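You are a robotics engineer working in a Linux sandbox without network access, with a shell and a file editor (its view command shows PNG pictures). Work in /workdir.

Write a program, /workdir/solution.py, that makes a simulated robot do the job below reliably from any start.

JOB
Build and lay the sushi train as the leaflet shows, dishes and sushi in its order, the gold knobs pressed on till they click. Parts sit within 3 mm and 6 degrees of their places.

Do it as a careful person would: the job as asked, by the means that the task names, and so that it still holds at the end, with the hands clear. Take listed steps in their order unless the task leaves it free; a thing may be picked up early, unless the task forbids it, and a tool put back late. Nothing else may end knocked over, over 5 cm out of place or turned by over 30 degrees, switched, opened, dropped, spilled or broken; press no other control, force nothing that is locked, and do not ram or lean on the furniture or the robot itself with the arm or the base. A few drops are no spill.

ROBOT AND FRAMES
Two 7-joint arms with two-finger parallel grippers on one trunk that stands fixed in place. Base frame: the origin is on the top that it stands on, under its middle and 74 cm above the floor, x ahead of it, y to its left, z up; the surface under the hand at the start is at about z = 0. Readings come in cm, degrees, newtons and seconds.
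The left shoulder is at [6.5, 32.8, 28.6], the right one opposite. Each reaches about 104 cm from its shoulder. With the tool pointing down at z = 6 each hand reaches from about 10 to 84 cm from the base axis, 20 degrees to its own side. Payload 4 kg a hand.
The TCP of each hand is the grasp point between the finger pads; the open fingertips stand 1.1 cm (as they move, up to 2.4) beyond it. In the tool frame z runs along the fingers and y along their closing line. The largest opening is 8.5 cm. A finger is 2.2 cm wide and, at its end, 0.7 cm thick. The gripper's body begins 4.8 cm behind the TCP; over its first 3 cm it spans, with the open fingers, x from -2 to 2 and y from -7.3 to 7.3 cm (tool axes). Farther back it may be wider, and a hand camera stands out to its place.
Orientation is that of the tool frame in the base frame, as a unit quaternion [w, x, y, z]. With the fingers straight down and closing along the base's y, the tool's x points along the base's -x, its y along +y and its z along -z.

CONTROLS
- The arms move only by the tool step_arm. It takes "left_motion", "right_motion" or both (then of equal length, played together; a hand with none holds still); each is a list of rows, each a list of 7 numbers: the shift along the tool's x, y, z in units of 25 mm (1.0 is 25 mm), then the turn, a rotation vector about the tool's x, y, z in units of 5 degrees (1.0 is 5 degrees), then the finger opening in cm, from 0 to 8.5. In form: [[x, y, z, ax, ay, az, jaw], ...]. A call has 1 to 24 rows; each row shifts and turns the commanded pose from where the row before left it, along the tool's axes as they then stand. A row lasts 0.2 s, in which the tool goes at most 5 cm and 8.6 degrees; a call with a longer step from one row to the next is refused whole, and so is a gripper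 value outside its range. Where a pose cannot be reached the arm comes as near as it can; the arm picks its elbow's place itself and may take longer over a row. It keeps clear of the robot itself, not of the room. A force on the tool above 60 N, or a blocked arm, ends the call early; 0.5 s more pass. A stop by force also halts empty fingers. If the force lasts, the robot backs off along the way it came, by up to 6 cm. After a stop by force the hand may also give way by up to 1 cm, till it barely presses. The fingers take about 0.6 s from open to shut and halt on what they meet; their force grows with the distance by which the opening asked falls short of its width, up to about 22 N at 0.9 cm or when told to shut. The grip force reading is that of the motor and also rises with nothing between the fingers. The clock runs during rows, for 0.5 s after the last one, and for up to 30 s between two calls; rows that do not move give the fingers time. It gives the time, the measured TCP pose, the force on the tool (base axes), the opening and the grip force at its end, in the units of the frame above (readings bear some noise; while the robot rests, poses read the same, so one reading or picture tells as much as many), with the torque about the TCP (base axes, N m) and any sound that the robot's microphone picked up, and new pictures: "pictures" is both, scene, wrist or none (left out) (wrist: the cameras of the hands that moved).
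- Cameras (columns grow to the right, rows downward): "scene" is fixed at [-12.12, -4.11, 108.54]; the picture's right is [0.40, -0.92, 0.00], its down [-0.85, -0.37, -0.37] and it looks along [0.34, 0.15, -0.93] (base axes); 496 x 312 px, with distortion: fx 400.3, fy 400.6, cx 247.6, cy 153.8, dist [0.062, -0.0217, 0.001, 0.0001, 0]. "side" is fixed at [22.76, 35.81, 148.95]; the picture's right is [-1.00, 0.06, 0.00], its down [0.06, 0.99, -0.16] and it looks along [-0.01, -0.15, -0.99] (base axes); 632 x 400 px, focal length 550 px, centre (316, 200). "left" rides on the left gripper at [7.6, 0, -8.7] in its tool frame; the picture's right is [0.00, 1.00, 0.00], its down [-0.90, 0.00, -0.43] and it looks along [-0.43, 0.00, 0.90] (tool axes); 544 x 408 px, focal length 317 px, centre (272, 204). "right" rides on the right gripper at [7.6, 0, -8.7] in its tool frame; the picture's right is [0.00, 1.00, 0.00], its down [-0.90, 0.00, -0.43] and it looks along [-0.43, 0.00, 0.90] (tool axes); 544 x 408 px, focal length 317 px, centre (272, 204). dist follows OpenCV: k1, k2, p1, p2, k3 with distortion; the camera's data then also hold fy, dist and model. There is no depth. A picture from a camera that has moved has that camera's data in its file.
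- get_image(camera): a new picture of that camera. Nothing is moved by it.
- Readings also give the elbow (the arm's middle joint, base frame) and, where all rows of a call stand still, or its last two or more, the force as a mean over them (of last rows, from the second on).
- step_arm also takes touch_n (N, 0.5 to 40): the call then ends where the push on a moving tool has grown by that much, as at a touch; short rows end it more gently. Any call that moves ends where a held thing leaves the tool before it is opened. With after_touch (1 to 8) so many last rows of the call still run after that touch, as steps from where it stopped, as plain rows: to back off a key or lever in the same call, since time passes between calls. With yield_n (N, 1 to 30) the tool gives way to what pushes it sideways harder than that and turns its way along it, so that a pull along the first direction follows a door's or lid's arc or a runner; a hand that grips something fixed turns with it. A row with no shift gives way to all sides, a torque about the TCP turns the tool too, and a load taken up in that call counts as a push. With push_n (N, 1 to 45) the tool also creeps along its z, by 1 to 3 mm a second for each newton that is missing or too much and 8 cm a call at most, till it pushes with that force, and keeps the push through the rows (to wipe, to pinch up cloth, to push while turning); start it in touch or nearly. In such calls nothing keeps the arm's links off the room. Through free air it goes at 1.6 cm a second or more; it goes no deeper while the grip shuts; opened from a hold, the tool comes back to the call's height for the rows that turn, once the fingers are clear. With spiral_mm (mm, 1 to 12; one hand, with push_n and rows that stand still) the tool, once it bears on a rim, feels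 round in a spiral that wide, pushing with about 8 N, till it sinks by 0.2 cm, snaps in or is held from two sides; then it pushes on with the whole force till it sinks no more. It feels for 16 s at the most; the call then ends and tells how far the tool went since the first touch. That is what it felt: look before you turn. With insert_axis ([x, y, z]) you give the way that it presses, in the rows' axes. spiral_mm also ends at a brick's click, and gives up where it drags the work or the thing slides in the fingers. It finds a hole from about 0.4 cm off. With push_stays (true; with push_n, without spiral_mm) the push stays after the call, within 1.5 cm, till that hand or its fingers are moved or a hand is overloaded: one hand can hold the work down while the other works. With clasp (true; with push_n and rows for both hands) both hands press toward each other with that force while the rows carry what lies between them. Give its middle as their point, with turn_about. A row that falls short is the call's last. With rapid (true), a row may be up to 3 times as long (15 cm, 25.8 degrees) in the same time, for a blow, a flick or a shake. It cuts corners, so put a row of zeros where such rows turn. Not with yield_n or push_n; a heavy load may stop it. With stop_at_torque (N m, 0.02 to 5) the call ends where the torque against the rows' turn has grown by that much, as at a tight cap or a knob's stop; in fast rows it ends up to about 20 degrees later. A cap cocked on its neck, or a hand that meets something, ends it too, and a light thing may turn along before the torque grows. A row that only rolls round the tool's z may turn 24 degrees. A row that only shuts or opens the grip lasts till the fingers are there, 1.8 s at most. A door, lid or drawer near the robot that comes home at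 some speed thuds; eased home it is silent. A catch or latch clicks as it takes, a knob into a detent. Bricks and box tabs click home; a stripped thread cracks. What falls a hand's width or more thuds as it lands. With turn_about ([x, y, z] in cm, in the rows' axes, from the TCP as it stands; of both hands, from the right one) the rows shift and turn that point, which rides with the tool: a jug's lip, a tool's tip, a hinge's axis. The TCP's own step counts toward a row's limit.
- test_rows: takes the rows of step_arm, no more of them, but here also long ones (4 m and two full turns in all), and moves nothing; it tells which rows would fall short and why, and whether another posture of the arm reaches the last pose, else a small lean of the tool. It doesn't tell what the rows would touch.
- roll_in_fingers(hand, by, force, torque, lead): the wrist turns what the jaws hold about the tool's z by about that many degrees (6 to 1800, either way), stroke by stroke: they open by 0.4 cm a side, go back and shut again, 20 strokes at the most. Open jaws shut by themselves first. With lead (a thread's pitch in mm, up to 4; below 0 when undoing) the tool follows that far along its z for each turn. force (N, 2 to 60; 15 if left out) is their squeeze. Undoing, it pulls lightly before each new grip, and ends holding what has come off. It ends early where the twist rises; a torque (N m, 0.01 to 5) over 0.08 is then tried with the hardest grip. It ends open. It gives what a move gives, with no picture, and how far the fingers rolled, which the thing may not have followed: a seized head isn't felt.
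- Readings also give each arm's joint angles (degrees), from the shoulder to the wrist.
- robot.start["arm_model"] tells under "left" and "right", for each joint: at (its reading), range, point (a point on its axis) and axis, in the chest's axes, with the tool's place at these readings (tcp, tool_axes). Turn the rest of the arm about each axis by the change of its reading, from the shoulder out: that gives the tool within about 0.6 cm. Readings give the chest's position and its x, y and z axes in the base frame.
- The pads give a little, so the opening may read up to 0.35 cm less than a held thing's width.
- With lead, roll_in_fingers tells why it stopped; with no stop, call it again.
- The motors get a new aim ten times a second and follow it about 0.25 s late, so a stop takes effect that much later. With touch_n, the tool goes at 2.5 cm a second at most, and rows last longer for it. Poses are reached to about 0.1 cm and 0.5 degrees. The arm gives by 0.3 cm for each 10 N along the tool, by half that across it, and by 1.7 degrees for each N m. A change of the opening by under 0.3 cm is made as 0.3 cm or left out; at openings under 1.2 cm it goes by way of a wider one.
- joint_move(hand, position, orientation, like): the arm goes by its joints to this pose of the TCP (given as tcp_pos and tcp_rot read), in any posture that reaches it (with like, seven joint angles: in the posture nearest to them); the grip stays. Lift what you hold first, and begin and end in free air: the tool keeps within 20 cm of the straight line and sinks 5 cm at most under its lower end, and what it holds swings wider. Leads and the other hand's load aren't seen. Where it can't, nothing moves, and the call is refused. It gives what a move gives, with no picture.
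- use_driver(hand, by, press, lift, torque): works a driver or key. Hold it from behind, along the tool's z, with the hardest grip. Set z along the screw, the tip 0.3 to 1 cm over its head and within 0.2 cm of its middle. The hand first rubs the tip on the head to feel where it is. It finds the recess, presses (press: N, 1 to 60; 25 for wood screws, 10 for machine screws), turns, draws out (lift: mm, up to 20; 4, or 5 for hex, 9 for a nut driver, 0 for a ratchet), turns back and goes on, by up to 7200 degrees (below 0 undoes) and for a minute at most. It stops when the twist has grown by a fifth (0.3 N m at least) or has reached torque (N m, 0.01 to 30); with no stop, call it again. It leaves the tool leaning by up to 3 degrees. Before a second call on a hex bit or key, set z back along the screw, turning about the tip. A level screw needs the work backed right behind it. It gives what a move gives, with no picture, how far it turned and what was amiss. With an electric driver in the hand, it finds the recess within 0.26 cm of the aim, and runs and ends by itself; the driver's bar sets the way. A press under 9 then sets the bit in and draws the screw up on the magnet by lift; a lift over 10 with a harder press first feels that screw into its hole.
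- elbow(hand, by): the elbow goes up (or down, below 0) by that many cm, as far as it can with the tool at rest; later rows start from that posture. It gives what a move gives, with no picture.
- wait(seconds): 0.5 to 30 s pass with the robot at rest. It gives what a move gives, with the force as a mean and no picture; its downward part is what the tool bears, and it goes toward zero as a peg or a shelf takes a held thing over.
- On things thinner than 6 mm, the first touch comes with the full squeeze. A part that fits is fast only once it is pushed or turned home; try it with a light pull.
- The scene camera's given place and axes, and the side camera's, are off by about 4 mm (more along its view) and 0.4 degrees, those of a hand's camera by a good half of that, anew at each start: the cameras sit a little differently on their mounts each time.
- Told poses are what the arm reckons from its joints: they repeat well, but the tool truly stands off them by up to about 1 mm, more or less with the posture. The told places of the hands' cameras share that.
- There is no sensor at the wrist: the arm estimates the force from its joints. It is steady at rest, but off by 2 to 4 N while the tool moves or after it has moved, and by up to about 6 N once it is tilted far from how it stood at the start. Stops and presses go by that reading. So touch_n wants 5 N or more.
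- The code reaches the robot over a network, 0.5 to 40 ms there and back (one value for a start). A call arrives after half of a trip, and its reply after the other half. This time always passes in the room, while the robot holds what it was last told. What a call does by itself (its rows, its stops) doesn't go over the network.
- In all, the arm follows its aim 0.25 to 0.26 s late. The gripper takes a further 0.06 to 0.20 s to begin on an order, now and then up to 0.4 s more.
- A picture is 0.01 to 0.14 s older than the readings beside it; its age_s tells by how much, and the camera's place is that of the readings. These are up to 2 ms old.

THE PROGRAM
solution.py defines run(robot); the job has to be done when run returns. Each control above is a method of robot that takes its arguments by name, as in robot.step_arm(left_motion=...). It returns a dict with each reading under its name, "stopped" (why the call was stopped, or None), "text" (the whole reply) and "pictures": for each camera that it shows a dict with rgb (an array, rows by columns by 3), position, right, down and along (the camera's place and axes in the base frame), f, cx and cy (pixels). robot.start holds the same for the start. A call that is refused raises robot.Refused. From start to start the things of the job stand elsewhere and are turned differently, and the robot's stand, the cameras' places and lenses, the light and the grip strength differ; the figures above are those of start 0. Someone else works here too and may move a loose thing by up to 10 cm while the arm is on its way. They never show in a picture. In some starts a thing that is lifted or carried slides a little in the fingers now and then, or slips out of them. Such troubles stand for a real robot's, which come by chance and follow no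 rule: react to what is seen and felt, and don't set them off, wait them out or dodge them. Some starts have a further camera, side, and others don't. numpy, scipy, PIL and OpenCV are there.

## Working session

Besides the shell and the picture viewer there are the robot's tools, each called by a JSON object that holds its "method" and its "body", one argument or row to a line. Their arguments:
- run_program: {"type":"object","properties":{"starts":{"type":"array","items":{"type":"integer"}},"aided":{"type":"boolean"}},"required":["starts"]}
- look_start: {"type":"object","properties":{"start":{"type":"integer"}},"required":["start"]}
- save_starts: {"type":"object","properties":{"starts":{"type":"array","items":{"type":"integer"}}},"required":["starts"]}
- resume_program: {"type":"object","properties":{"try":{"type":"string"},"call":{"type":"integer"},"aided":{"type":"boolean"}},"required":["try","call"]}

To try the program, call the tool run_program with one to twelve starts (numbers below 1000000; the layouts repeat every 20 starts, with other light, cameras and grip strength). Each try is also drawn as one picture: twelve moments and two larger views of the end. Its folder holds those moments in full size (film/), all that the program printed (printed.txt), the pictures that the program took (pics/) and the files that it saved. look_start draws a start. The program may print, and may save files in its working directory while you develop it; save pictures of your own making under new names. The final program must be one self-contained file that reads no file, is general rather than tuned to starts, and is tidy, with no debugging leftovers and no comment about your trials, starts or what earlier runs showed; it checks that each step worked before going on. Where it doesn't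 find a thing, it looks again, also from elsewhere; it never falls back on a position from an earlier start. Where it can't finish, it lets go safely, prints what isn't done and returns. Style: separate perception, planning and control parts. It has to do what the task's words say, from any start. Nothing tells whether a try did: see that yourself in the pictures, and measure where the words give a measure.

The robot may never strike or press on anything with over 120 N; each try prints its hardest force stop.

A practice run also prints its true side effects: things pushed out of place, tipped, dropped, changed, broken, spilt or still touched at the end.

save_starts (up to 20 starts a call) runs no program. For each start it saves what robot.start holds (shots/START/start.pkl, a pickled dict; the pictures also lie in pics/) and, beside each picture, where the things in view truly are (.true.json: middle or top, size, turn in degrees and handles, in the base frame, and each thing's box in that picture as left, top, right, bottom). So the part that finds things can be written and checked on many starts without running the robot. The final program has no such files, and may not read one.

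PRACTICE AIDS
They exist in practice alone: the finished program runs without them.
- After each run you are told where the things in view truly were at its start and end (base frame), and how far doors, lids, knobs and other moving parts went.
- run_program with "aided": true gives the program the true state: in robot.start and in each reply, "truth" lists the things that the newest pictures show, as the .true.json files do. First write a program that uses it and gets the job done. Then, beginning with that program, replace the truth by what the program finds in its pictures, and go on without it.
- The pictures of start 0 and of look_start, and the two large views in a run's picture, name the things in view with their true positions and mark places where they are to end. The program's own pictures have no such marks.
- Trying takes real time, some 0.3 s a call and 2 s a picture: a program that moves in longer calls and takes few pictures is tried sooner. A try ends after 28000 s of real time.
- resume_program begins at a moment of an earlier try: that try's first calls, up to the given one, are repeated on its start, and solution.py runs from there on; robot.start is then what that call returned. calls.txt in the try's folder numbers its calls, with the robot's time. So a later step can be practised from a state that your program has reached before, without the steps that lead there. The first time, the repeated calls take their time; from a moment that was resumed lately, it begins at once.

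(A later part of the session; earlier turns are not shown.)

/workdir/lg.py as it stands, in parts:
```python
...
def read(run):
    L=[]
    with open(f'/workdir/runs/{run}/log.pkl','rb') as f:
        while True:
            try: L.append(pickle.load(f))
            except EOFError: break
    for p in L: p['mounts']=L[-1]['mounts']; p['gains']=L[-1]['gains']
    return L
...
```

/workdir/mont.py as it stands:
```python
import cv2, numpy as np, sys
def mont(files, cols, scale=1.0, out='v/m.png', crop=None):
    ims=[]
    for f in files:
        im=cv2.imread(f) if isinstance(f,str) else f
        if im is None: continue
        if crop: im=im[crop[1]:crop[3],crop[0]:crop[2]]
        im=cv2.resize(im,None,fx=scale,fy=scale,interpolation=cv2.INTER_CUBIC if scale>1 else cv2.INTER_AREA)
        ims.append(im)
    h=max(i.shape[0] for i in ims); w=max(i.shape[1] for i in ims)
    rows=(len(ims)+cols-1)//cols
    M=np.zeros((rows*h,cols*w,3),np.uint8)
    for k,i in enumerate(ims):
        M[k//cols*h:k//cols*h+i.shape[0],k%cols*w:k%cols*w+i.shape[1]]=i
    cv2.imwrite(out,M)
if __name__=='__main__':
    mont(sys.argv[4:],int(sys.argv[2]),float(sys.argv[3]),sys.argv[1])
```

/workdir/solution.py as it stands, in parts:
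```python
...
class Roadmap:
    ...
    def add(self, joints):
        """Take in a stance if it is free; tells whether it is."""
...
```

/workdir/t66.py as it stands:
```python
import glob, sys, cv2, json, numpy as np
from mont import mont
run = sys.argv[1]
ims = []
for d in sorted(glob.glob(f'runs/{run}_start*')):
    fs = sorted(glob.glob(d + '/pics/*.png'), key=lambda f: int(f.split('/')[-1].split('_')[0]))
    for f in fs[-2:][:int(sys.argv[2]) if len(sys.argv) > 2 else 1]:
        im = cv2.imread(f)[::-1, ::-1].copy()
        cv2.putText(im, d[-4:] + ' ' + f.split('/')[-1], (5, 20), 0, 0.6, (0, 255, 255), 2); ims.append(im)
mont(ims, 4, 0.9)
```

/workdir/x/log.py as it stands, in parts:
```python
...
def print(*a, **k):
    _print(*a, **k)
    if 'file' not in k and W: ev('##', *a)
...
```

View /workdir/v/m.png

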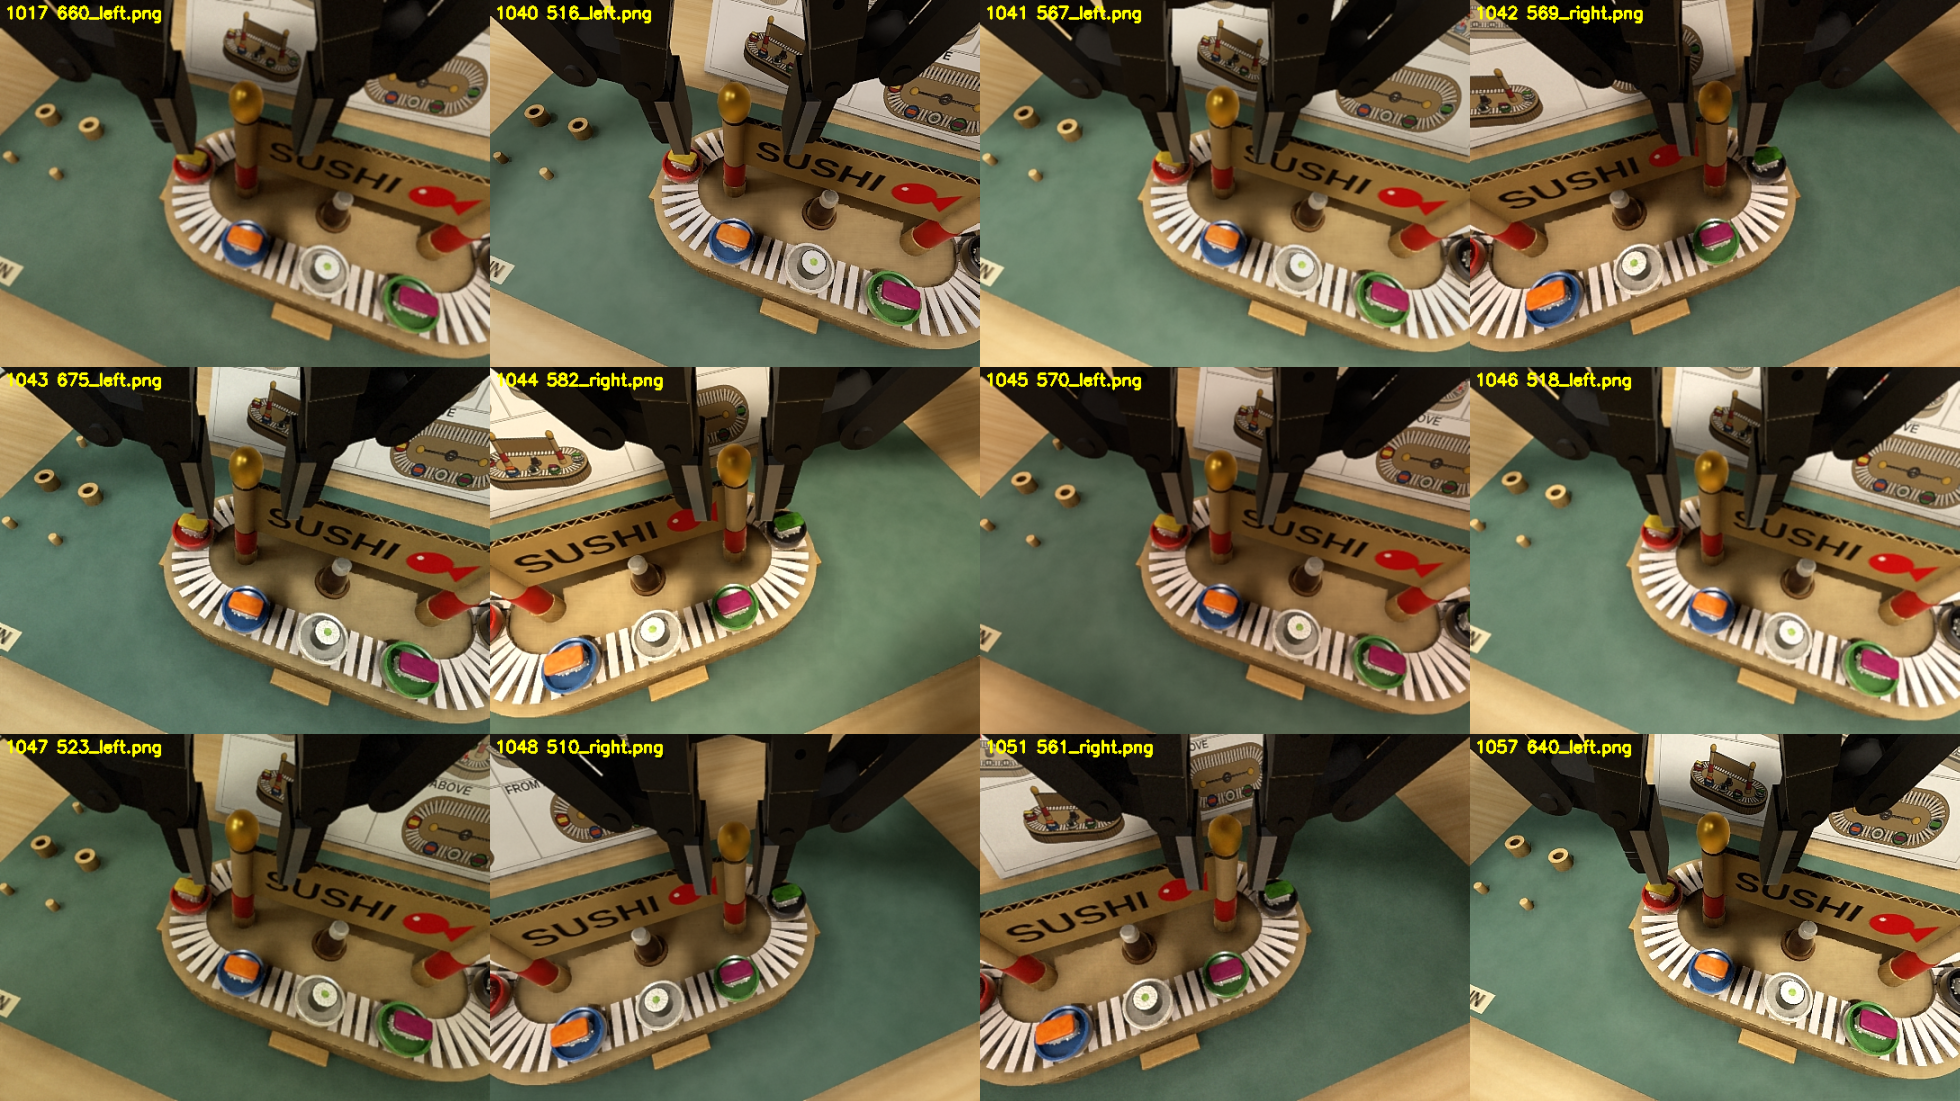

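View /workdir/v/n.png

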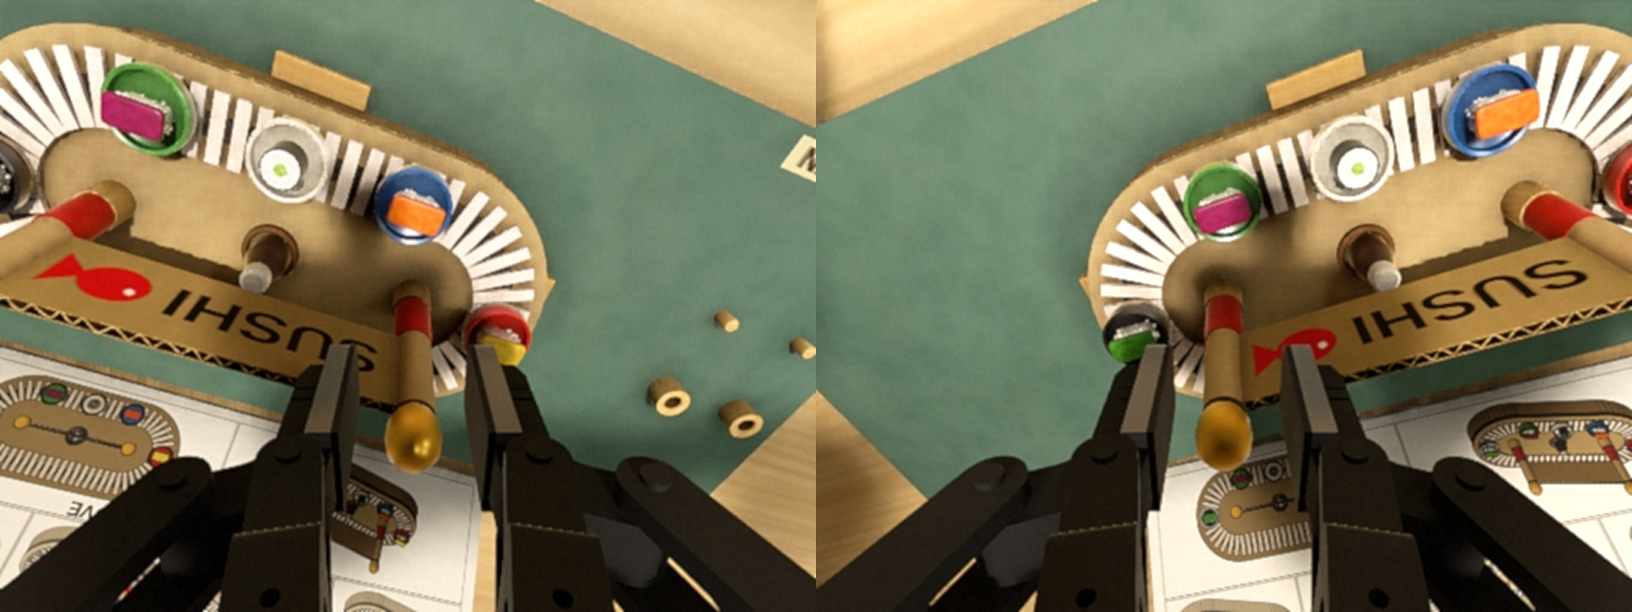

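```bash
cd /workdir && sed -i 's/for f in fs\[-2:\].*:$/for f in [fs[int(sys.argv[2])]]:/' t66.py && python3 t66.py 045 -1; cmp solution.py runs/045_start1046/solution.py && echo same
```

```text
same
```

View /workdir/v/m.png

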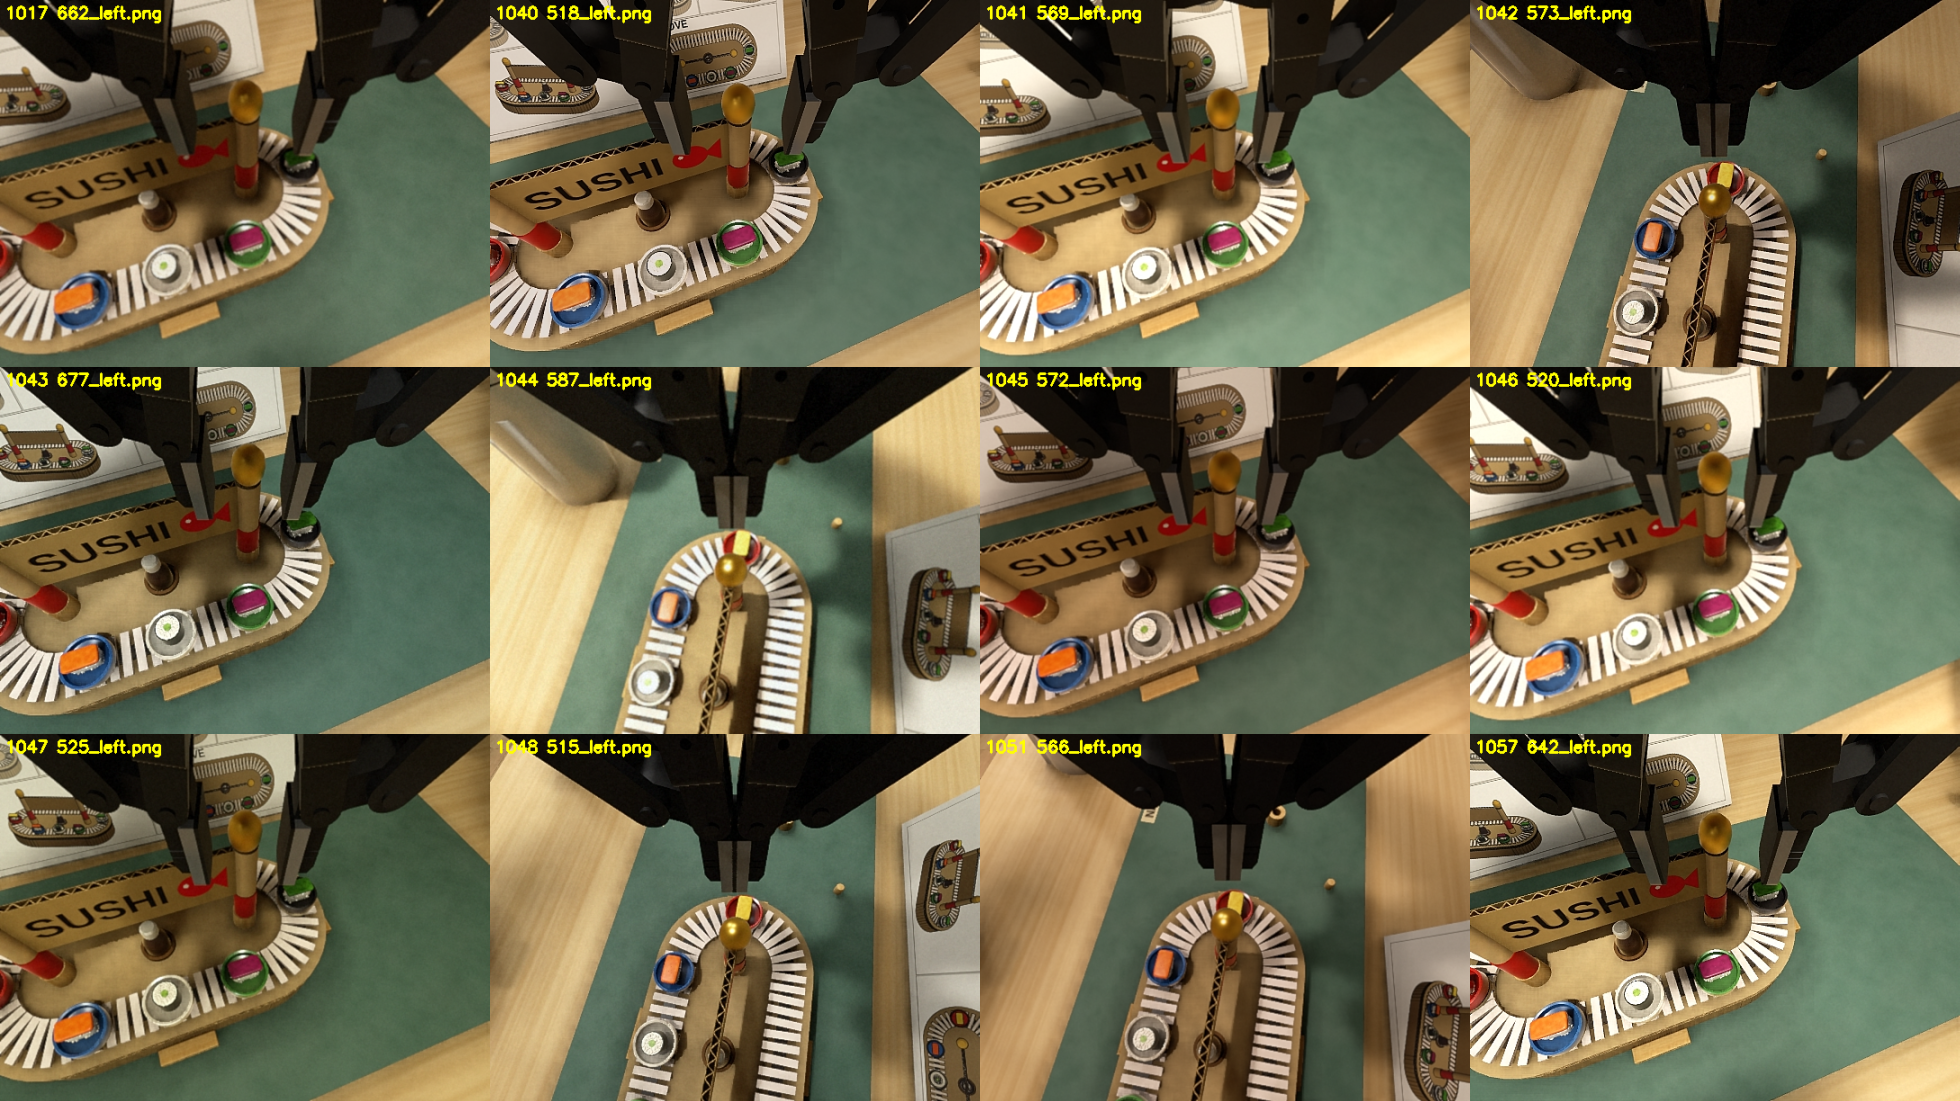

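```bash
cd /workdir; sed -n 1,30p solution.py; echo ...; grep -nEi "truth|open\(|pickle|imwrite|imread|debug|todo|trial|start [0-9]|run [0-9]|earlier run|layout|time\.sleep" solution.py; echo ---; grep -n "#" solution.py | grep -v "====" | cut -c1-150; echo ---; grep -n "print(" solution.py; python3 -m pyflakes solution.py 2>&1 | head; python3 - <<'E'
import ast,re
src=open('/workdir/solution.py').read(); t=ast.parse(src)
names=set()
for n in ast.walk(t):
    if isinstance(n,(ast.FunctionDef,ast.ClassDef)): names.add(n.name)
for n in t.body:
    if isinstance(n,ast.Assign):
        for x in ast.walk(n.targets[0]):
            if isinstance(x,ast.Name): names.add(x.id)
    if isinstance(n,(ast.Import,ast.ImportFrom)):
        for a in n.names: names.add(a.asname or a.name)
print('unused:',[k for k in names if len(re.findall(r'\b'+re.escape(k)+r'\b',src))<2])
E
```

```text
"""Build and lay the sushi train as its leaflet shows.

Lengths are in cm and angles in degrees; a pose is a 4 x 4 matrix in the robot's base frame.
The parts of this file: geometry, models, perception, planning, control and the job itself.
"""
from collections import namedtuple
from functools import cached_property, lru_cache
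from itertools import combinations, cycle, product

import cv2
import numpy as np
from scipy.optimize import milp
from scipy.spatial.transform import Rotation


class Setback(Exception):
    """A step did not work out; it may be tried again after a new look."""


class Barred(Setback):
    """An arm cannot get into a posture; another one may do."""


class NoWay(Setback):
    """Nothing can be planned with things standing as they do."""


# ======================================================================================
# Geometry
# ======================================================================================
...
676:            trials = pose @ nudge(change + np.eye(7, 6, -1) * 1e-3)
677:            misses = np.hstack([((view.project(apply(trials, outline.points[index])) - pixels) * across).sum(-1)
1974:TRIAL_OFFSETS = np.array([(0, 0), (1, 0), (-1, 0), (0, 0.9), (0, -0.9), (2, 0), (-2, 0), (1, 0.9), (-1, -0.9),
2250:        for offset in TRIAL_OFFSETS[:None if travel > 1 else 7]:
---
29:# Geometry
178:# Models: the robot
319:# Models: the work place (in the frame of the green board) and the belt base (in its own)
357:# Models: the parts. A part's frame lies at its middle, z up, x along its length.
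536:# Perception: pictures, and outlines fitted to their edges
814:# Perception: colours
817:# Each paint is a mix of Gaussians over tones (see tones_of) in shade, light and gloss: in hundredths, the
818:# mean and the lower triangle of the covariance's Cholesky factor, with the board balanced to BOARD_COLOUR.
930:                if part.kind is SIGN:  # it casts a dark shadow, and must not account for a wooden post before it
939:# Perception: finding the parts
1220:# Perception: contours of parts
1293:# Perception: keeping the scene up to date
1438:# Planning: postures, routes, viewpoints and grasps
1863:# Control: moving the arms and the grippers
1968:# Control: looking, picking and placing
1989:    # ---- getting about
2029:    # ---- looking
2106:    # ---- picking
2159:    # ---- placing
2315:    # ---- checking
2401:# The job
---
2072:                print(f'looking again, as {setback}')
2169:                print(f'trying another posture, as {barred}')
2391:                print(f'while withdrawing: {setback}')
2467:            print(f'{part.name}: {setback}')
2491:        print(f'giving up: {trouble!r}')
2496:        print(doubt)
2497:    print('not done: ' + ', '.join(undone) if undone else 'the sushi train is built and laid')
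python3.13: No module named pyflakes
unused: []
```

{"method": "run_program", "body": {
  "starts": [1049,1050,1052,1053,1054,1055,1056,1058,1059,1063,1064,1077],
  "aided": false
}}

```text
start 1049: the program ran to its end; ended at 977 s after 496 calls; force stops 0; side effects: none; picture: runs/046_start1049/film.png
truly, at the start (base frame, cm): mini soy flask middle [17.7, 23.8, 1.8], turned 26.0 degrees; sign post middle [36.8, 45.5, 7.1], turned -90.0 degrees; red post sleeve middle [48.5, 45.0, 3.2], turned 84.0 degrees; sign post middle [36.8, 39.3, 7.1], turned -90.0 degrees; red post sleeve middle [33.8, 38.6, 3.2], turned -63.0 degrees; slip-on sushi sign middle [44.3, 38.5, 4.0], turned -90.0 degrees; red footed dish middle [38.4, -14.3, 2.4], turned 30.0 degrees; egg nigiri middle [33.7, -26.9, 2.5], turned -25.0 degrees; blue footed dish middle [21.6, -16.5, 2.4], turned -4.0 degrees; carrot nigiri middle [46.2, -9.2, 2.5], turned 95.0 degrees; white footed dish middle [32.8, -9.5, 2.4], turned -90.0 degrees; seaweed roll middle [44.3, -24.8, 2.5], turned 79.0 degrees; green footed dish middle [18.1, -9.6, 1.7], turned -93.0 degrees; beetroot nigiri middle [46.0, 4.9, 2.5], turned -35.0 degrees; black footed dish middle [26.6, -16.1, 2.4], turned -90.0 degrees; cucumber nigiri middle [36.0, -21.7, 2.5], turned 99.0 degrees
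truly, at the end (base frame, cm): mini soy flask middle [33.7, 11.1, 7.5], turned -4.0 degrees; sign post middle [33.8, 3.2, 11.1], turned -106.0 degrees; red post sleeve middle [33.8, 18.8, 9.0], turned 154.0 degrees; sign post middle [33.8, 18.8, 11.1], turned -91.0 degrees; red post sleeve middle [33.8, 3.2, 9.0], turned -65.0 degrees; slip-on sushi sign middle [33.8, 11.0, 12.8], turned -90.0 degrees; red footed dish middle [33.8, 23.8, 6.9], turned 30.0 degrees; egg nigiri middle [33.8, 23.9, 7.8], turned 90.0 degrees; blue footed dish middle [28.6, 17.0, 6.9], turned 101.0 degrees; carrot nigiri middle [28.7, 17.1, 7.8], turned 90.0 degrees; white footed dish middle [28.6, 11.1, 6.9], turned 29.0 degrees; seaweed roll middle [28.6, 11.0, 7.8], turned -161.0 degrees; green footed dish middle [28.6, 5.0, 6.9], turned -74.0 degrees; beetroot nigiri middle [28.7, 5.0, 7.8], turned 90.0 degrees; black footed dish middle [33.9, -1.8, 6.9], turned -151.0 degrees; cucumber nigiri middle [33.9, -1.7, 7.8], turned -90.0 degrees
sign: the sign has slipped out of the fingers
beetroot sushi: the beetroot sushi has slid in the fingers
the sushi train is built and laid

start 1050: the program ran to its end; ended at 485 s after 240 calls; force stops 0; side effects: none; picture: runs/046_start1050/film.png
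truly, at the start (base frame, cm): mini soy flask middle [25.2, 36.5, 1.8], turned -20.0 degrees; sign post middle [36.8, 30.5, 7.1], turned -90.0 degrees; red post sleeve middle [35.4, 34.9, 3.2], turned -25.0 degrees; sign post middle [36.8, 24.3, 7.1], turned -90.0 degrees; red post sleeve middle [49.9, 24.6, 1.5], turned 44.0 degrees; slip-on sushi sign middle [42.3, 36.4, 3.8], turned 72.0 degrees; red footed dish middle [49.5, -29.8, 1.7], turned 105.0 degrees; egg nigiri middle [39.1, -44.3, 0.8], turned 81.0 degrees; blue footed dish middle [20.5, -37.3, 2.4], turned 53.0 degrees; carrot nigiri middle [46.7, -2.6, 2.5], turned -24.0 degrees; white footed dish middle [45.9, -7.9, 2.4], turned 103.0 degrees; seaweed roll middle [38.5, -35.3, 2.5], turned -105.0 degrees; green footed dish middle [19.4, -18.9, 2.4], turned 1.0 degrees; beetroot nigiri middle [47.4, -23.1, 2.5], turned 30.0 degrees; black footed dish middle [17.5, -27.1, 1.1], turned -65.0 degrees; cucumber nigiri middle [41.8, -33.2, 2.5], turned 76.0 degrees
truly, at the end (base frame, cm): mini soy flask middle [33.8, -4.0, 7.5], turned -36.0 degrees; sign post middle [33.8, 3.8, 11.1], turned -90.0 degrees; red post sleeve middle [35.4, 34.9, 3.2], turned -25.0 degrees; sign post middle [42.9, 23.1, 2.2], turned 150.0 degrees; red post sleeve middle [49.9, 24.6, 1.5], turned 44.0 degrees; slip-on sushi sign middle [42.2, 36.5, 3.8], turned 72.0 degrees; red footed dish middle [49.6, -29.8, 1.7], turned 106.0 degrees; egg nigiri middle [39.1, -44.3, 0.8], turned 81.0 degrees; blue footed dish middle [20.5, -37.3, 2.4], turned 53.0 degrees; carrot nigiri middle [46.7, -2.6, 2.5], turned -24.0 degrees; white footed dish middle [45.9, -7.9, 2.4], turned 103.0 degrees; seaweed roll middle [38.5,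 -35.3, 2.5], turned -105.0 degrees; green footed dish middle [19.4, -18.9, 2.4], turned 1.0 degrees; beetroot nigiri middle [47.4, -23.1, 2.5], turned 30.0 degrees; black footed dish middle [17.5, -27.1, 1.1], turned -67.0 degrees; cucumber nigiri middle [41.8, -33.2, 2.5], turned 76.0 degrees
right post: the right post has slipped out of the fingers
giving up: Setback('the right post could not be put in its place')
not done: right post, left sleeve, right sleeve, sign, left knob, right knob, red dish, blue dish, white dish, green dish, black dish, egg sushi, carrot sushi, roll sushi, beetroot sushi, cucumber sushi

start 1052: the program ran to its end; ended at 1011 s after 499 calls; force stops 0; side effects: none; picture: runs/046_start1052/film.png
truly, at the start (base frame, cm): mini soy flask middle [24.9, 34.8, 3.5], turned -134.0 degrees; sign post middle [36.8, 30.5, 7.1], turned -90.0 degrees; red post sleeve middle [37.2, 36.1, 1.5], turned -179.0 degrees; sign post middle [36.8, 24.3, 7.1], turned -90.0 degrees; red post sleeve middle [33.8, 28.7, 3.2], turned -8.0 degrees; slip-on sushi sign middle [51.9, 25.0, 1.7], turned 34.0 degrees; red footed dish middle [44.5, -36.5, 2.4], turned -151.0 degrees; egg nigiri middle [28.1, -45.5, 0.6], turned 0.0 degrees; blue footed dish middle [20.0, -21.7, 2.4], turned -157.0 degrees; carrot nigiri middle [42.2, -21.9, 2.5], turned 167.0 degrees; white footed dish middle [32.8, -24.5, 2.4], turned -90.0 degrees; seaweed roll middle [46.5, -44.0, 0.8], turned 156.0 degrees; green footed dish middle [20.0, -38.5, 2.4], turned 50.0 degrees; beetroot nigiri middle [45.7, -6.0, 2.5], turned -53.0 degrees; black footed dish middle [19.9, -30.5, 2.4], turned 108.0 degrees; cucumber nigiri middle [44.0, -30.8, 2.5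], turned 53.0 degrees
truly, at the end (base frame, cm): mini soy flask middle [33.7, -4.0, 7.5], turned -134.0 degrees; sign post middle [33.8, 3.8, 11.1], turned -108.0 degrees; red post sleeve middle [33.8, 3.8, 9.0], turned 168.0 degrees; sign post middle [33.8, -11.8, 11.1], turned -105.0 degrees; red post sleeve middle [33.8, -11.8, 9.0], turned -22.0 degrees; slip-on sushi sign middle [33.8, -4.0, 12.8], turned -90.0 degrees; red footed dish middle [33.8, 8.7, 6.9], turned 149.0 degrees; egg nigiri middle [33.7, 8.7, 7.8], turned 90.0 degrees; blue footed dish middle [28.7, 1.9, 6.9], turned 69.0 degrees; carrot nigiri middle [28.6, 2.0, 7.8], turned -90.0 degrees; white footed dish middle [28.7, -4.0, 6.9], turned -31.0 degrees; seaweed roll middle [28.6, -4.0, 7.8], turned -129.0 degrees; green footed dish middle [28.6, -10.0, 6.9], turned -132.0 degrees; beetroot nigiri middle [28.6, -9.9, 7.8], turned 90.0 degrees; black footed dish middle [33.7, -16.7, 6.9], turned 93.0 degrees; cucumber nigiri middle [33.8, -16.7, 7.8], turned -90.0 degrees
right knob: the right knob is not where it was seen
the sushi train is built and laid

start 1053: the program ran to its end; ended at 1099 s after 538 calls; force stops 0; side effects: none; picture: runs/046_start1053/film.png
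truly, at the start (base frame, cm): mini soy flask middle [14.1, 17.2, 0.9], turned -132.0 degrees; sign post middle [36.8, 30.5, 7.1], turned -90.0 degrees; red post sleeve middle [44.2, 36.2, 1.5], turned 144.0 degrees; sign post middle [36.8, 24.3, 7.1], turned -90.0 degrees; red post sleeve middle [38.1, 37.1, 0.9], turned -1.0 degrees; slip-on sushi sign middle [50.2, 23.6, 1.8], turned 28.0 degrees; red footed dish middle [42.9, -30.1, 2.4], turned 160.0 degrees; egg nigiri middle [31.6, -30.2, 2.5], turned -95.0 degrees; blue footed dish middle [22.4, 3.7, 2.4], turned 99.0 degrees; carrot nigiri middle [47.8, -20.2, 2.5], turned -93.0 degrees; white footed dish middle [29.4, -23.7, 2.4], turned 47.0 degrees; seaweed roll middle [37.3, -31.4, 2.5], turned 30.0 degrees; green footed dish middle [19.5, -26.9, 2.4], turned 107.0 degrees; beetroot nigiri middle [45.2, -14.7, 2.5], turned 24.0 degrees; black footed dish middle [16.7, -5.6, 0.7], turned 104.0 degrees; cucumber nigiri middle [45.8, -42.5, 2.5], turned -10.0 degrees
truly, at the end (base frame, cm): mini soy flask middle [33.8, -4.1, 7.5], turned 34.0 degrees; sign post middle [33.8, 3.8, 11.1], turned -91.0 degrees; red post sleeve middle [33.8, 3.8, 9.0], turned 100.0 degrees; sign post middle [33.8, -11.8, 11.1], turned -165.0 degrees; red post sleeve middle [33.8, -11.8, 9.0], turned 123.0 degrees; slip-on sushi sign middle [33.8, -3.9, 12.8], turned 90.0 degrees; red footed dish middle [33.8, 8.7, 6.9], turned 160.0 degrees; egg nigiri middle [33.8, 8.7, 7.8], turned 90.0 degrees; blue footed dish middle [28.6, 2.0, 6.9], turned 100.0 degrees; carrot nigiri middle [28.5, 2.0, 7.8], turned -90.0 degrees; white footed dish middle [28.6, -4.0, 6.9], turned 5.0 degrees; seaweed roll middle [28.6, -4.0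, 7.8], turned 120.0 degrees; green footed dish middle [28.5, -10.0, 6.9], turned -27.0 degrees; beetroot nigiri middle [28.6, -10.0, 7.8], turned 90.0 degrees; black footed dish middle [33.8, -16.7, 6.9], turned 59.0 degrees; cucumber nigiri middle [33.9, -16.6, 7.8], turned -90.0 degrees
white dish: the white dish is not where it was seen
the sushi train is built and laid

start 1054: the program ran to its end; ended at 1046 s after 501 calls; force stops 0; side effects: none; picture: runs/046_start1054/film.png
truly, at the start (base frame, cm): mini soy flask middle [14.8, -4.4, 3.5], turned 99.0 degrees; sign post middle [31.8, 30.5, 7.1], turned -90.0 degrees; red post sleeve middle [42.6, 25.7, 3.2], turned 110.0 degrees; sign post middle [31.8, 24.3, 7.1], turned -90.0 degrees; red post sleeve middle [36.2, 21.3, 3.2], turned -17.0 degrees; slip-on sushi sign middle [39.3, 23.5, 4.0], turned -90.0 degrees; red footed dish middle [26.7, -38.0, 2.4], turned 81.0 degrees; egg nigiri middle [36.6, -41.8, 2.5], turned 12.0 degrees; blue footed dish middle [13.1, -19.0, 1.7], turned 78.0 degrees; carrot nigiri middle [35.4, -27.0, 2.5], turned -75.0 degrees; white footed dish middle [27.8, -24.5, 2.4], turned -90.0 degrees; seaweed roll middle [43.6, -28.7, 2.5], turned 113.0 degrees; green footed dish middle [15.9, -35.5, 2.4], turned -81.0 degrees; beetroot nigiri middle [40.9, -22.0, 2.5], turned 58.0 degrees; black footed dish middle [12.6, -10.0, 1.1], turned 163.0 degrees; cucumber nigiri middle [43.4, -34.9, 2.5], turned 161.0 degrees
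truly, at the end (base frame, cm): mini soy flask middle [28.8, -4.0, 7.5], turned 107.0 degrees; sign post middle [28.8, -11.8, 11.1], turned 157.0 degrees; red post sleeve middle [28.8, -11.8, 9.0], turned 34.0 degrees; sign post middle [28.8, 3.8, 11.1], turned -104.0 degrees; red post sleeve middle [28.8, 3.8, 9.0], turned -16.0 degrees; slip-on sushi sign middle [28.8, -4.0, 12.8], turned -90.0 degrees; red footed dish middle [28.8, 8.7, 6.9], turned 142.0 degrees; egg nigiri middle [28.8, 8.7, 7.8], turned 90.0 degrees; blue footed dish middle [23.5, 2.0, 6.9], turned -104.0 degrees; carrot nigiri middle [23.6, 2.0, 7.8], turned 90.0 degrees; white footed dish middle [23.6, -4.1, 6.9], turned -121.0 degrees; seaweed roll middle [23.7, -4.1, 7.8], turned -141.0 degrees; green footed dish middle [23.6, -10.1, 6.9], turned 84.0 degrees; beetroot nigiri middle [23.6, -9.9, 7.8], turned 90.0 degrees; black footed dish middle [28.9, -16.7, 6.9], turned 75.0 degrees; cucumber nigiri middle [28.9, -16.7, 7.8], turned -90.0 degrees
soy flask: the soy flask is not where it was seen
black dish: no way to set the black dish down
the sushi train is built and laid

start 1055: the program ran to its end; ended at 934 s after 464 calls; force stops 0; side effects: none; picture: runs/046_start1055/film.png
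truly, at the start (base frame, cm): mini soy flask middle [20.5, 6.7, 3.5], turned 30.0 degrees; sign post middle [36.8, 30.5, 7.1], turned -90.0 degrees; red post sleeve middle [29.0, 25.6, 3.2], turned -142.0 degrees; sign post middle [36.8, 24.3, 7.1], turned -90.0 degrees; red post sleeve middle [38.1, 34.0, 3.2], turned -116.0 degrees; slip-on sushi sign middle [47.5, 29.7, 4.0], turned -84.0 degrees; red footed dish middle [34.0, -44.3, 1.1], turned -160.0 degrees; egg nigiri middle [48.0, -36.1, 2.5], turned -110.0 degrees; blue footed dish middle [20.1, -7.8, 2.4], turned -55.0 degrees; carrot nigiri middle [47.7, 1.3, 2.5], turned 13.0 degrees; white footed dish middle [32.8, -24.5, 2.4], turned -90.0 degrees; seaweed roll middle [48.0, -41.5, 2.5], turned 87.0 degrees; green footed dish middle [27.2, -41.1, 2.4], turned -102.0 degrees; beetroot nigiri middle [43.9, -13.3, 2.5], turned 126.0 degrees; black footed dish middle [21.6, -28.9, 2.4], turned 115.0 degrees; cucumber nigiri middle [36.6, -38.9, 2.5], turned 156.0 degrees
truly, at the end (base frame, cm): mini soy flask middle [33.8, -4.0, 7.5], turned 45.0 degrees; sign post middle [33.7, -11.8, 11.1], turned -98.0 degrees; red post sleeve middle [33.8, -11.8, 9.0], turned 138.0 degrees; sign post middle [33.8, 3.8, 11.1], turned -90.0 degrees; red post sleeve middle [33.8, 3.8, 9.0], turned 126.0 degrees; slip-on sushi sign middle [33.8, -4.0, 12.8], turned -90.0 degrees; red footed dish middle [33.8, 8.7, 6.9], turned -112.0 degrees; egg nigiri middle [33.8, 8.7, 7.8], turned -90.0 degrees; blue footed dish middle [28.6, 2.0, 6.9], turned 65.0 degrees; carrot nigiri middle [28.5, 2.0, 7.8], turned -90.0 degrees; white footed dish middle [28.5, -4.0, 6.9], turned 120.0 degrees; seaweed roll middle [28.6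, -3.9, 7.8], turned 86.0 degrees; green footed dish middle [28.5, -10.0, 6.9], turned 48.0 degrees; beetroot nigiri middle [28.5, -10.0, 7.8], turned -90.0 degrees; black footed dish middle [33.8, -16.8, 6.9], turned 85.0 degrees; cucumber nigiri middle [33.8, -16.6, 7.8], turned 90.0 degrees
right sleeve: the right sleeve is not where it was seen
the sushi train is built and laid

start 1056: the program ran to its end; ended at 877 s after 446 calls; force stops 0; side effects: none; picture: runs/046_start1056/film.png
truly, at the start (base frame, cm): mini soy flask middle [20.5, 19.2, 3.5], turned 11.0 degrees; sign post middle [36.8, 30.5, 7.1], turned -90.0 degrees; red post sleeve middle [30.6, 34.1, 3.2], turned -93.0 degrees; sign post middle [36.8, 24.3, 7.1], turned -90.0 degrees; red post sleeve middle [36.0, 33.8, 3.2], turned -158.0 degrees; slip-on sushi sign middle [44.8, 28.4, 4.0], turned 71.0 degrees; red footed dish middle [48.7, -36.3, 2.4], turned 149.0 degrees; egg nigiri middle [39.9, -32.9, 2.5], turned 98.0 degrees; blue footed dish middle [19.4, -5.2, 2.4], turned 17.0 degrees; carrot nigiri middle [42.3, -23.0, 2.5], turned 100.0 degrees; white footed dish middle [32.8, -24.5, 2.4], turned -90.0 degrees; seaweed roll middle [40.8, -39.3, 2.5], turned -143.0 degrees; green footed dish middle [26.4, -33.3, 2.4], turned 105.0 degrees; beetroot nigiri middle [48.5, -26.6, 2.5], turned 43.0 degrees; black footed dish middle [16.3, -12.1, 0.7], turned 122.0 degrees; cucumber nigiri middle [38.1, -44.9, 0.8], turned -52.0 degrees
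truly, at the end (base frame, cm): mini soy flask middle [33.7, -4.0, 7.5], turned -34.0 degrees; sign post middle [33.8, 3.8, 11.1], turned -152.0 degrees; red post sleeve middle [33.8, -11.8, 9.0], turned 161.0 degrees; sign post middle [33.8, -11.8, 11.1], turned -169.0 degrees; red post sleeve middle [33.8, 3.8, 9.0], turned 136.0 degrees; slip-on sushi sign middle [33.8, -4.0, 12.8], turned 90.0 degrees; red footed dish middle [33.8, 8.6, 6.9], turned 74.0 degrees; egg nigiri middle [33.8, 8.8, 7.8], turned -90.0 degrees; blue footed dish middle [28.5, 2.0, 6.9], turned -164.0 degrees; carrot nigiri middle [28.6, 2.1, 7.8], turned -91.0 degrees; white footed dish middle [28.7, -3.9, 6.9], turned -45.0 degrees; seaweed roll middle [28.6, -4.1, 7.8], turned -114.0 degrees; green footed dish middle [28.5, -10.0, 6.9], turned -90.0 degrees; beetroot nigiri middle [28.7, -9.9, 7.8], turned 90.0 degrees; black footed dish middle [33.8, -16.7, 6.9], turned 61.0 degrees; cucumber nigiri middle [33.8, -16.6, 7.8], turned -90.0 degrees
the sushi train is built and laid

start 1058: the program ran to its end; ended at 1093 s after 557 calls; force stops 0; side effects: none; picture: runs/046_start1058/film.png
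truly, at the start (base frame, cm): mini soy flask middle [22.3, 38.8, 1.0], turned 10.0 degrees; sign post middle [36.8, 30.5, 7.1], turned -90.0 degrees; red post sleeve middle [33.3, 28.1, 3.2], turned 115.0 degrees; sign post middle [36.8, 24.3, 7.1], turned -90.0 degrees; red post sleeve middle [39.0, 38.5, 0.9], turned 161.0 degrees; slip-on sushi sign middle [44.8, 26.4, 4.0], turned 77.0 degrees; red footed dish middle [45.0, -30.7, 2.4], turned -5.0 degrees; egg nigiri middle [43.2, -44.1, 0.6], turned 0.0 degrees; blue footed dish middle [16.5, -30.9, 0.7], turned -63.0 degrees; carrot nigiri middle [40.6, -24.0, 2.5], turned -109.0 degrees; white footed dish middle [32.8, -24.5, 2.4], turned -90.0 degrees; seaweed roll middle [35.7, -30.3, 2.5], turned -129.0 degrees; green footed dish middle [21.9, -44.3, 1.1], turned 23.0 degrees; beetroot nigiri middle [45.4, -11.3, 2.5], turned -63.0 degrees; black footed dish middle [18.1, -18.6, 1.7], turned 93.0 degrees; cucumber nigiri middle [38.6, -38.4, 2.5], turned -130.0 degrees
truly, at the end (base frame, cm): mini soy flask middle [33.8, -4.0, 7.5], turned -70.0 degrees; sign post middle [33.8, 3.8, 11.1], turned -89.0 degrees; red post sleeve middle [33.8, -11.8, 9.0], turned 5.0 degrees; sign post middle [33.8, -11.8, 11.1], turned -166.0 degrees; red post sleeve middle [33.7, 3.8, 9.0], turned 102.0 degrees; slip-on sushi sign middle [33.8, -4.0, 12.8], turned 90.0 degrees; red footed dish middle [33.7, 8.7, 6.9], turned -64.0 degrees; egg nigiri middle [33.8, 8.7, 7.8], turned -89.0 degrees; blue footed dish middle [28.6, 2.0, 6.9], turned 147.0 degrees; carrot nigiri middle [28.5, 2.0, 7.8], turned -90.0 degrees; white footed dish middle [28.6, -3.9, 6.9], turned -60.0 degrees; seaweed roll middle [28.5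, -4.1, 7.8], turned -114.0 degrees; green footed dish middle [28.5, -10.0, 6.9], turned -79.0 degrees; beetroot nigiri middle [28.6, -9.9, 7.8], turned 90.0 degrees; black footed dish middle [33.7, -16.7, 6.9], turned -18.0 degrees; cucumber nigiri middle [33.8, -16.7, 7.8], turned 90.0 degrees
the sushi train is built and laid

start 1059: the program ran to its end; ended at 938 s after 471 calls; force stops 0; side effects: none; picture: runs/046_start1059/film.png
truly, at the start (base frame, cm): mini soy flask middle [19.1, -17.1, 3.5], turned -178.0 degrees; sign post middle [36.8, 30.5, 7.1], turned -90.0 degrees; red post sleeve middle [36.6, 27.4, 3.2], turned 46.0 degrees; sign post middle [36.8, 24.3, 7.1], turned -90.0 degrees; red post sleeve middle [41.1, 34.2, 3.2], turned -64.0 degrees; slip-on sushi sign middle [48.2, 24.2, 4.0], turned 37.0 degrees; red footed dish middle [42.8, -44.0, 1.5], turned -30.0 degrees; egg nigiri middle [50.1, -31.5, 0.8], turned -144.0 degrees; blue footed dish middle [19.0, -8.5, 2.4], turned 127.0 degrees; carrot nigiri middle [45.4, -7.1, 2.5], turned -58.0 degrees; white footed dish middle [32.5, -22.7, 2.4], turned -4.0 degrees; seaweed roll middle [43.8, -31.4, 2.5], turned 95.0 degrees; green footed dish middle [19.1, -28.0, 2.4], turned 31.0 degrees; beetroot nigiri middle [46.4, -20.1, 2.5], turned 62.0 degrees; black footed dish middle [23.6, -34.5, 2.4], turned 180.0 degrees; cucumber nigiri middle [29.1, -42.0, 2.5], turned -134.0 degrees
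truly, at the end (base frame, cm): mini soy flask middle [33.8, -4.1, 7.5], turned -149.0 degrees; sign post middle [33.8, -11.8, 11.1], turned 167.0 degrees; red post sleeve middle [33.8, 3.8, 9.0], turned -28.0 degrees; sign post middle [33.8, 3.8, 11.1], turned -152.0 degrees; red post sleeve middle [33.8, -11.8, 9.0], turned -61.0 degrees; slip-on sushi sign middle [33.8, -4.0, 12.8], turned -90.0 degrees; red footed dish middle [33.8, 8.8, 6.9], turned 108.0 degrees; egg nigiri middle [33.8, 8.7, 7.8], turned 90.0 degrees; blue footed dish middle [28.5, 2.0, 6.9], turned -82.0 degrees; carrot nigiri middle [28.5, 1.9, 7.8], turned 89.0 degrees; white footed dish middle [28.6, -4.0, 6.9], turned 71.0 degrees; seaweed roll middle [28.6, -4.1, 7.8], turned -99.0 degrees; green footed dish middle [28.6, -10.1, 6.9], turned -104.0 degrees; beetroot nigiri middle [28.7, -10.0, 7.8], turned 90.0 degrees; black footed dish middle [33.8, -16.8, 6.9], turned 134.0 degrees; cucumber nigiri middle [33.8, -16.8, 7.8], turned -90.0 degrees
the sushi train is built and laid

start 1063: the program ran to its end; ended at 1195 s after 585 calls; force stops 0; side effects: none; picture: runs/046_start1063/film.png
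truly, at the start (base frame, cm): mini soy flask middle [16.4, 22.4, 1.0], turned 91.0 degrees; sign post middle [36.8, 30.5, 7.1], turned -90.0 degrees; red post sleeve middle [31.1, 36.1, 1.5], turned 169.0 degrees; sign post middle [36.8, 24.3, 7.1], turned -90.0 degrees; red post sleeve middle [36.2, 38.7, 0.9], turned 171.0 degrees; slip-on sushi sign middle [48.3, 24.3, 4.0], turned -153.0 degrees; red footed dish middle [45.7, -39.5, 2.4], turned -102.0 degrees; egg nigiri middle [44.3, -32.1, 2.5], turned -15.0 degrees; blue footed dish middle [20.9, -36.9, 2.4], turned 155.0 degrees; carrot nigiri middle [49.8, -11.0, 0.6], turned 91.0 degrees; white footed dish middle [32.8, -24.5, 2.4], turned -90.0 degrees; seaweed roll middle [50.7, -31.7, 0.9], turned -92.0 degrees; green footed dish middle [22.1, -19.4, 2.4], turned 179.0 degrees; beetroot nigiri middle [44.3, -18.1, 2.5], turned -68.0 degrees; black footed dish middle [19.3, -42.8, 2.4], turned 100.0 degrees; cucumber nigiri middle [42.7, -29.0, 2.5], turned 8.0 degrees
truly, at the end (base frame, cm): mini soy flask middle [33.8, -4.1, 7.5], turned 136.0 degrees; sign post middle [33.8, -11.8, 11.1], turned -90.0 degrees; red post sleeve middle [33.8, 3.8, 9.0], turned -40.0 degrees; sign post middle [33.8, 3.8, 11.1], turned -89.0 degrees; red post sleeve middle [33.8, -11.8, 9.0], turned -55.0 degrees; slip-on sushi sign middle [33.8, -4.0, 12.8], turned -90.0 degrees; red footed dish middle [33.7, 8.6, 6.9], turned 78.0 degrees; egg nigiri middle [33.8, 8.7, 7.8], turned -90.0 degrees; blue footed dish middle [28.5, 2.0, 6.9], turned -55.0 degrees; carrot nigiri middle [28.6, 2.0, 7.8], turned -90.0 degrees; white footed dish middle [28.7, -4.0, 6.9], turned -76.0 degrees; seaweed roll middle [28.6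, -4.0, 7.8], turned 11.0 degrees; green footed dish middle [28.6, -10.0, 6.9], turned -91.0 degrees; beetroot nigiri middle [28.5, -10.0, 7.8], turned 90.0 degrees; black footed dish middle [33.9, -16.8, 6.9], turned 70.0 degrees; cucumber nigiri middle [33.9, -16.7, 7.8], turned -90.0 degrees
the sushi train is built and laid

start 1064: the program ran to its end; ended at 1138 s after 572 calls; force stops 0; side effects: none; picture: runs/046_start1064/film.png
truly, at the start (base frame, cm): mini soy flask middle [20.5, 41.1, 3.5], turned -100.0 degrees; sign post middle [31.8, 45.5, 7.1], turned -90.0 degrees; red post sleeve middle [32.8, 34.6, 3.2], turned -75.0 degrees; sign post middle [31.8, 39.3, 7.1], turned -90.0 degrees; red post sleeve middle [30.6, 42.8, 3.2], turned -168.0 degrees; slip-on sushi sign middle [32.3, 53.2, 0.8], turned 177.0 degrees; red footed dish middle [32.6, -16.7, 2.4], turned -78.0 degrees; egg nigiri middle [27.7, -26.5, 2.5], turned 49.0 degrees; blue footed dish middle [12.5, -5.2, 1.1], turned 48.0 degrees; carrot nigiri middle [40.7, -4.7, 2.5], turned 25.0 degrees; white footed dish middle [27.8, -9.5, 2.4], turned -90.0 degrees; seaweed roll middle [42.3, -24.5, 2.5], turned -24.0 degrees; green footed dish middle [12.5, -24.8, 1.1], turned -1.0 degrees; beetroot nigiri middle [39.2, 5.5, 2.5], turned -14.0 degrees; black footed dish middle [21.8, -9.3, 2.4], turned -96.0 degrees; cucumber nigiri middle [38.2, -14.1, 2.5], turned 130.0 degrees
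truly, at the end (base frame, cm): mini soy flask middle [28.7, 11.0, 7.5], turned 155.0 degrees; sign post middle [28.7, 18.8, 11.1], turned 164.0 degrees; red post sleeve middle [28.7, 3.2, 9.0], turned -174.0 degrees; sign post middle [28.7, 3.2, 11.1], turned 163.0 degrees; red post sleeve middle [28.7, 18.8, 9.0], turned 23.0 degrees; slip-on sushi sign middle [28.7, 10.9, 12.8], turned -90.0 degrees; red footed dish middle [28.8, 23.7, 6.9], turned -79.0 degrees; egg nigiri middle [28.8, 23.7, 7.8], turned 90.0 degrees; blue footed dish middle [23.6, 17.0, 6.9], turned -149.0 degrees; carrot nigiri middle [23.6, 17.0, 7.8], turned 91.0 degrees; white footed dish middle [23.5, 11.0, 6.9], turned 30.0 degrees; seaweed roll middle [23.5, 10.9, 7.8], turned -19.0 degrees; green footed dish middle [23.5, 5.0, 6.9], turned 138.0 degrees; beetroot nigiri middle [23.4, 5.0, 7.8], turned 90.0 degrees; black footed dish middle [28.7, -1.7, 6.9], turned -156.0 degrees; cucumber nigiri middle [28.8, -1.6, 7.8], turned -90.0 degrees
sign: the sign has slipped out of the fingers
roll sushi: the roll sushi has slipped out of the fingers
the sushi train is built and laid

start 1077: the program ran to its end; ended at 1160 s after 572 calls; force stops 0; side effects: none; picture: runs/046_start1077/film.png
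truly, at the start (base frame, cm): mini soy flask middle [11.9, 20.0, 1.8], turned 149.0 degrees; sign post middle [31.8, 35.5, 7.1], turned -90.0 degrees; red post sleeve middle [25.5, 38.9, 3.2], turned 29.0 degrees; sign post middle [31.8, 29.3, 7.1], turned -90.0 degrees; red post sleeve middle [28.8, 42.8, 0.9], turned -166.0 degrees; slip-on sushi sign middle [25.1, 32.6, 4.0], turned -180.0 degrees; red footed dish middle [39.8, -33.8, 2.4], turned -18.0 degrees; egg nigiri middle [26.8, -39.2, 0.6], turned 1.0 degrees; blue footed dish middle [15.0, -35.5, 2.4], turned 142.0 degrees; carrot nigiri middle [42.4, 3.9, 2.5], turned -82.0 degrees; white footed dish middle [41.6, -20.2, 2.4], turned 51.0 degrees; seaweed roll middle [45.9, -26.7, 0.9], turned -90.0 degrees; green footed dish middle [19.2, -28.2, 2.4], turned 154.0 degrees; beetroot nigiri middle [38.8, -4.5, 2.5], turned 172.0 degrees; black footed dish middle [13.1, -14.9, 1.7], turned -58.0 degrees; cucumber nigiri middle [41.2, -39.5, 0.8], turned 156.0 degrees
truly, at the end (base frame, cm): mini soy flask middle [28.8, 1.1, 7.5], turned 105.0 degrees; sign post middle [28.8, 8.8, 11.1], turned -97.0 degrees; red post sleeve middle [28.8, 8.8, 9.0], turned 177.0 degrees; sign post middle [28.8, -6.8, 11.1], turned -90.0 degrees; red post sleeve middle [28.8, -6.8, 9.0], turned 126.0 degrees; slip-on sushi sign middle [28.8, 1.1, 12.8], turned 90.0 degrees; red footed dish middle [28.8, 13.8, 6.9], turned -1.0 degrees; egg nigiri middle [28.8, 13.7, 7.8], turned 90.0 degrees; blue footed dish middle [23.6, 7.0, 6.9], turned -8.0 degrees; carrot nigiri middle [23.7, 7.0, 7.8], turned -90.0 degrees; white footed dish middle [23.6, 1.0, 6.9], turned 155.0 degrees; seaweed roll middle [23.7, 1.0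, 7.8], turned -160.0 degrees; green footed dish middle [23.6, -5.1, 6.9], turned 20.0 degrees; beetroot nigiri middle [23.5, -5.0, 7.8], turned -90.0 degrees; black footed dish middle [28.9, -11.7, 6.9], turned -154.0 degrees; cucumber nigiri middle [28.8, -11.7, 7.8], turned 90.0 degrees
red dish: the red dish is not where it was seen
the sushi train is built and laid
```

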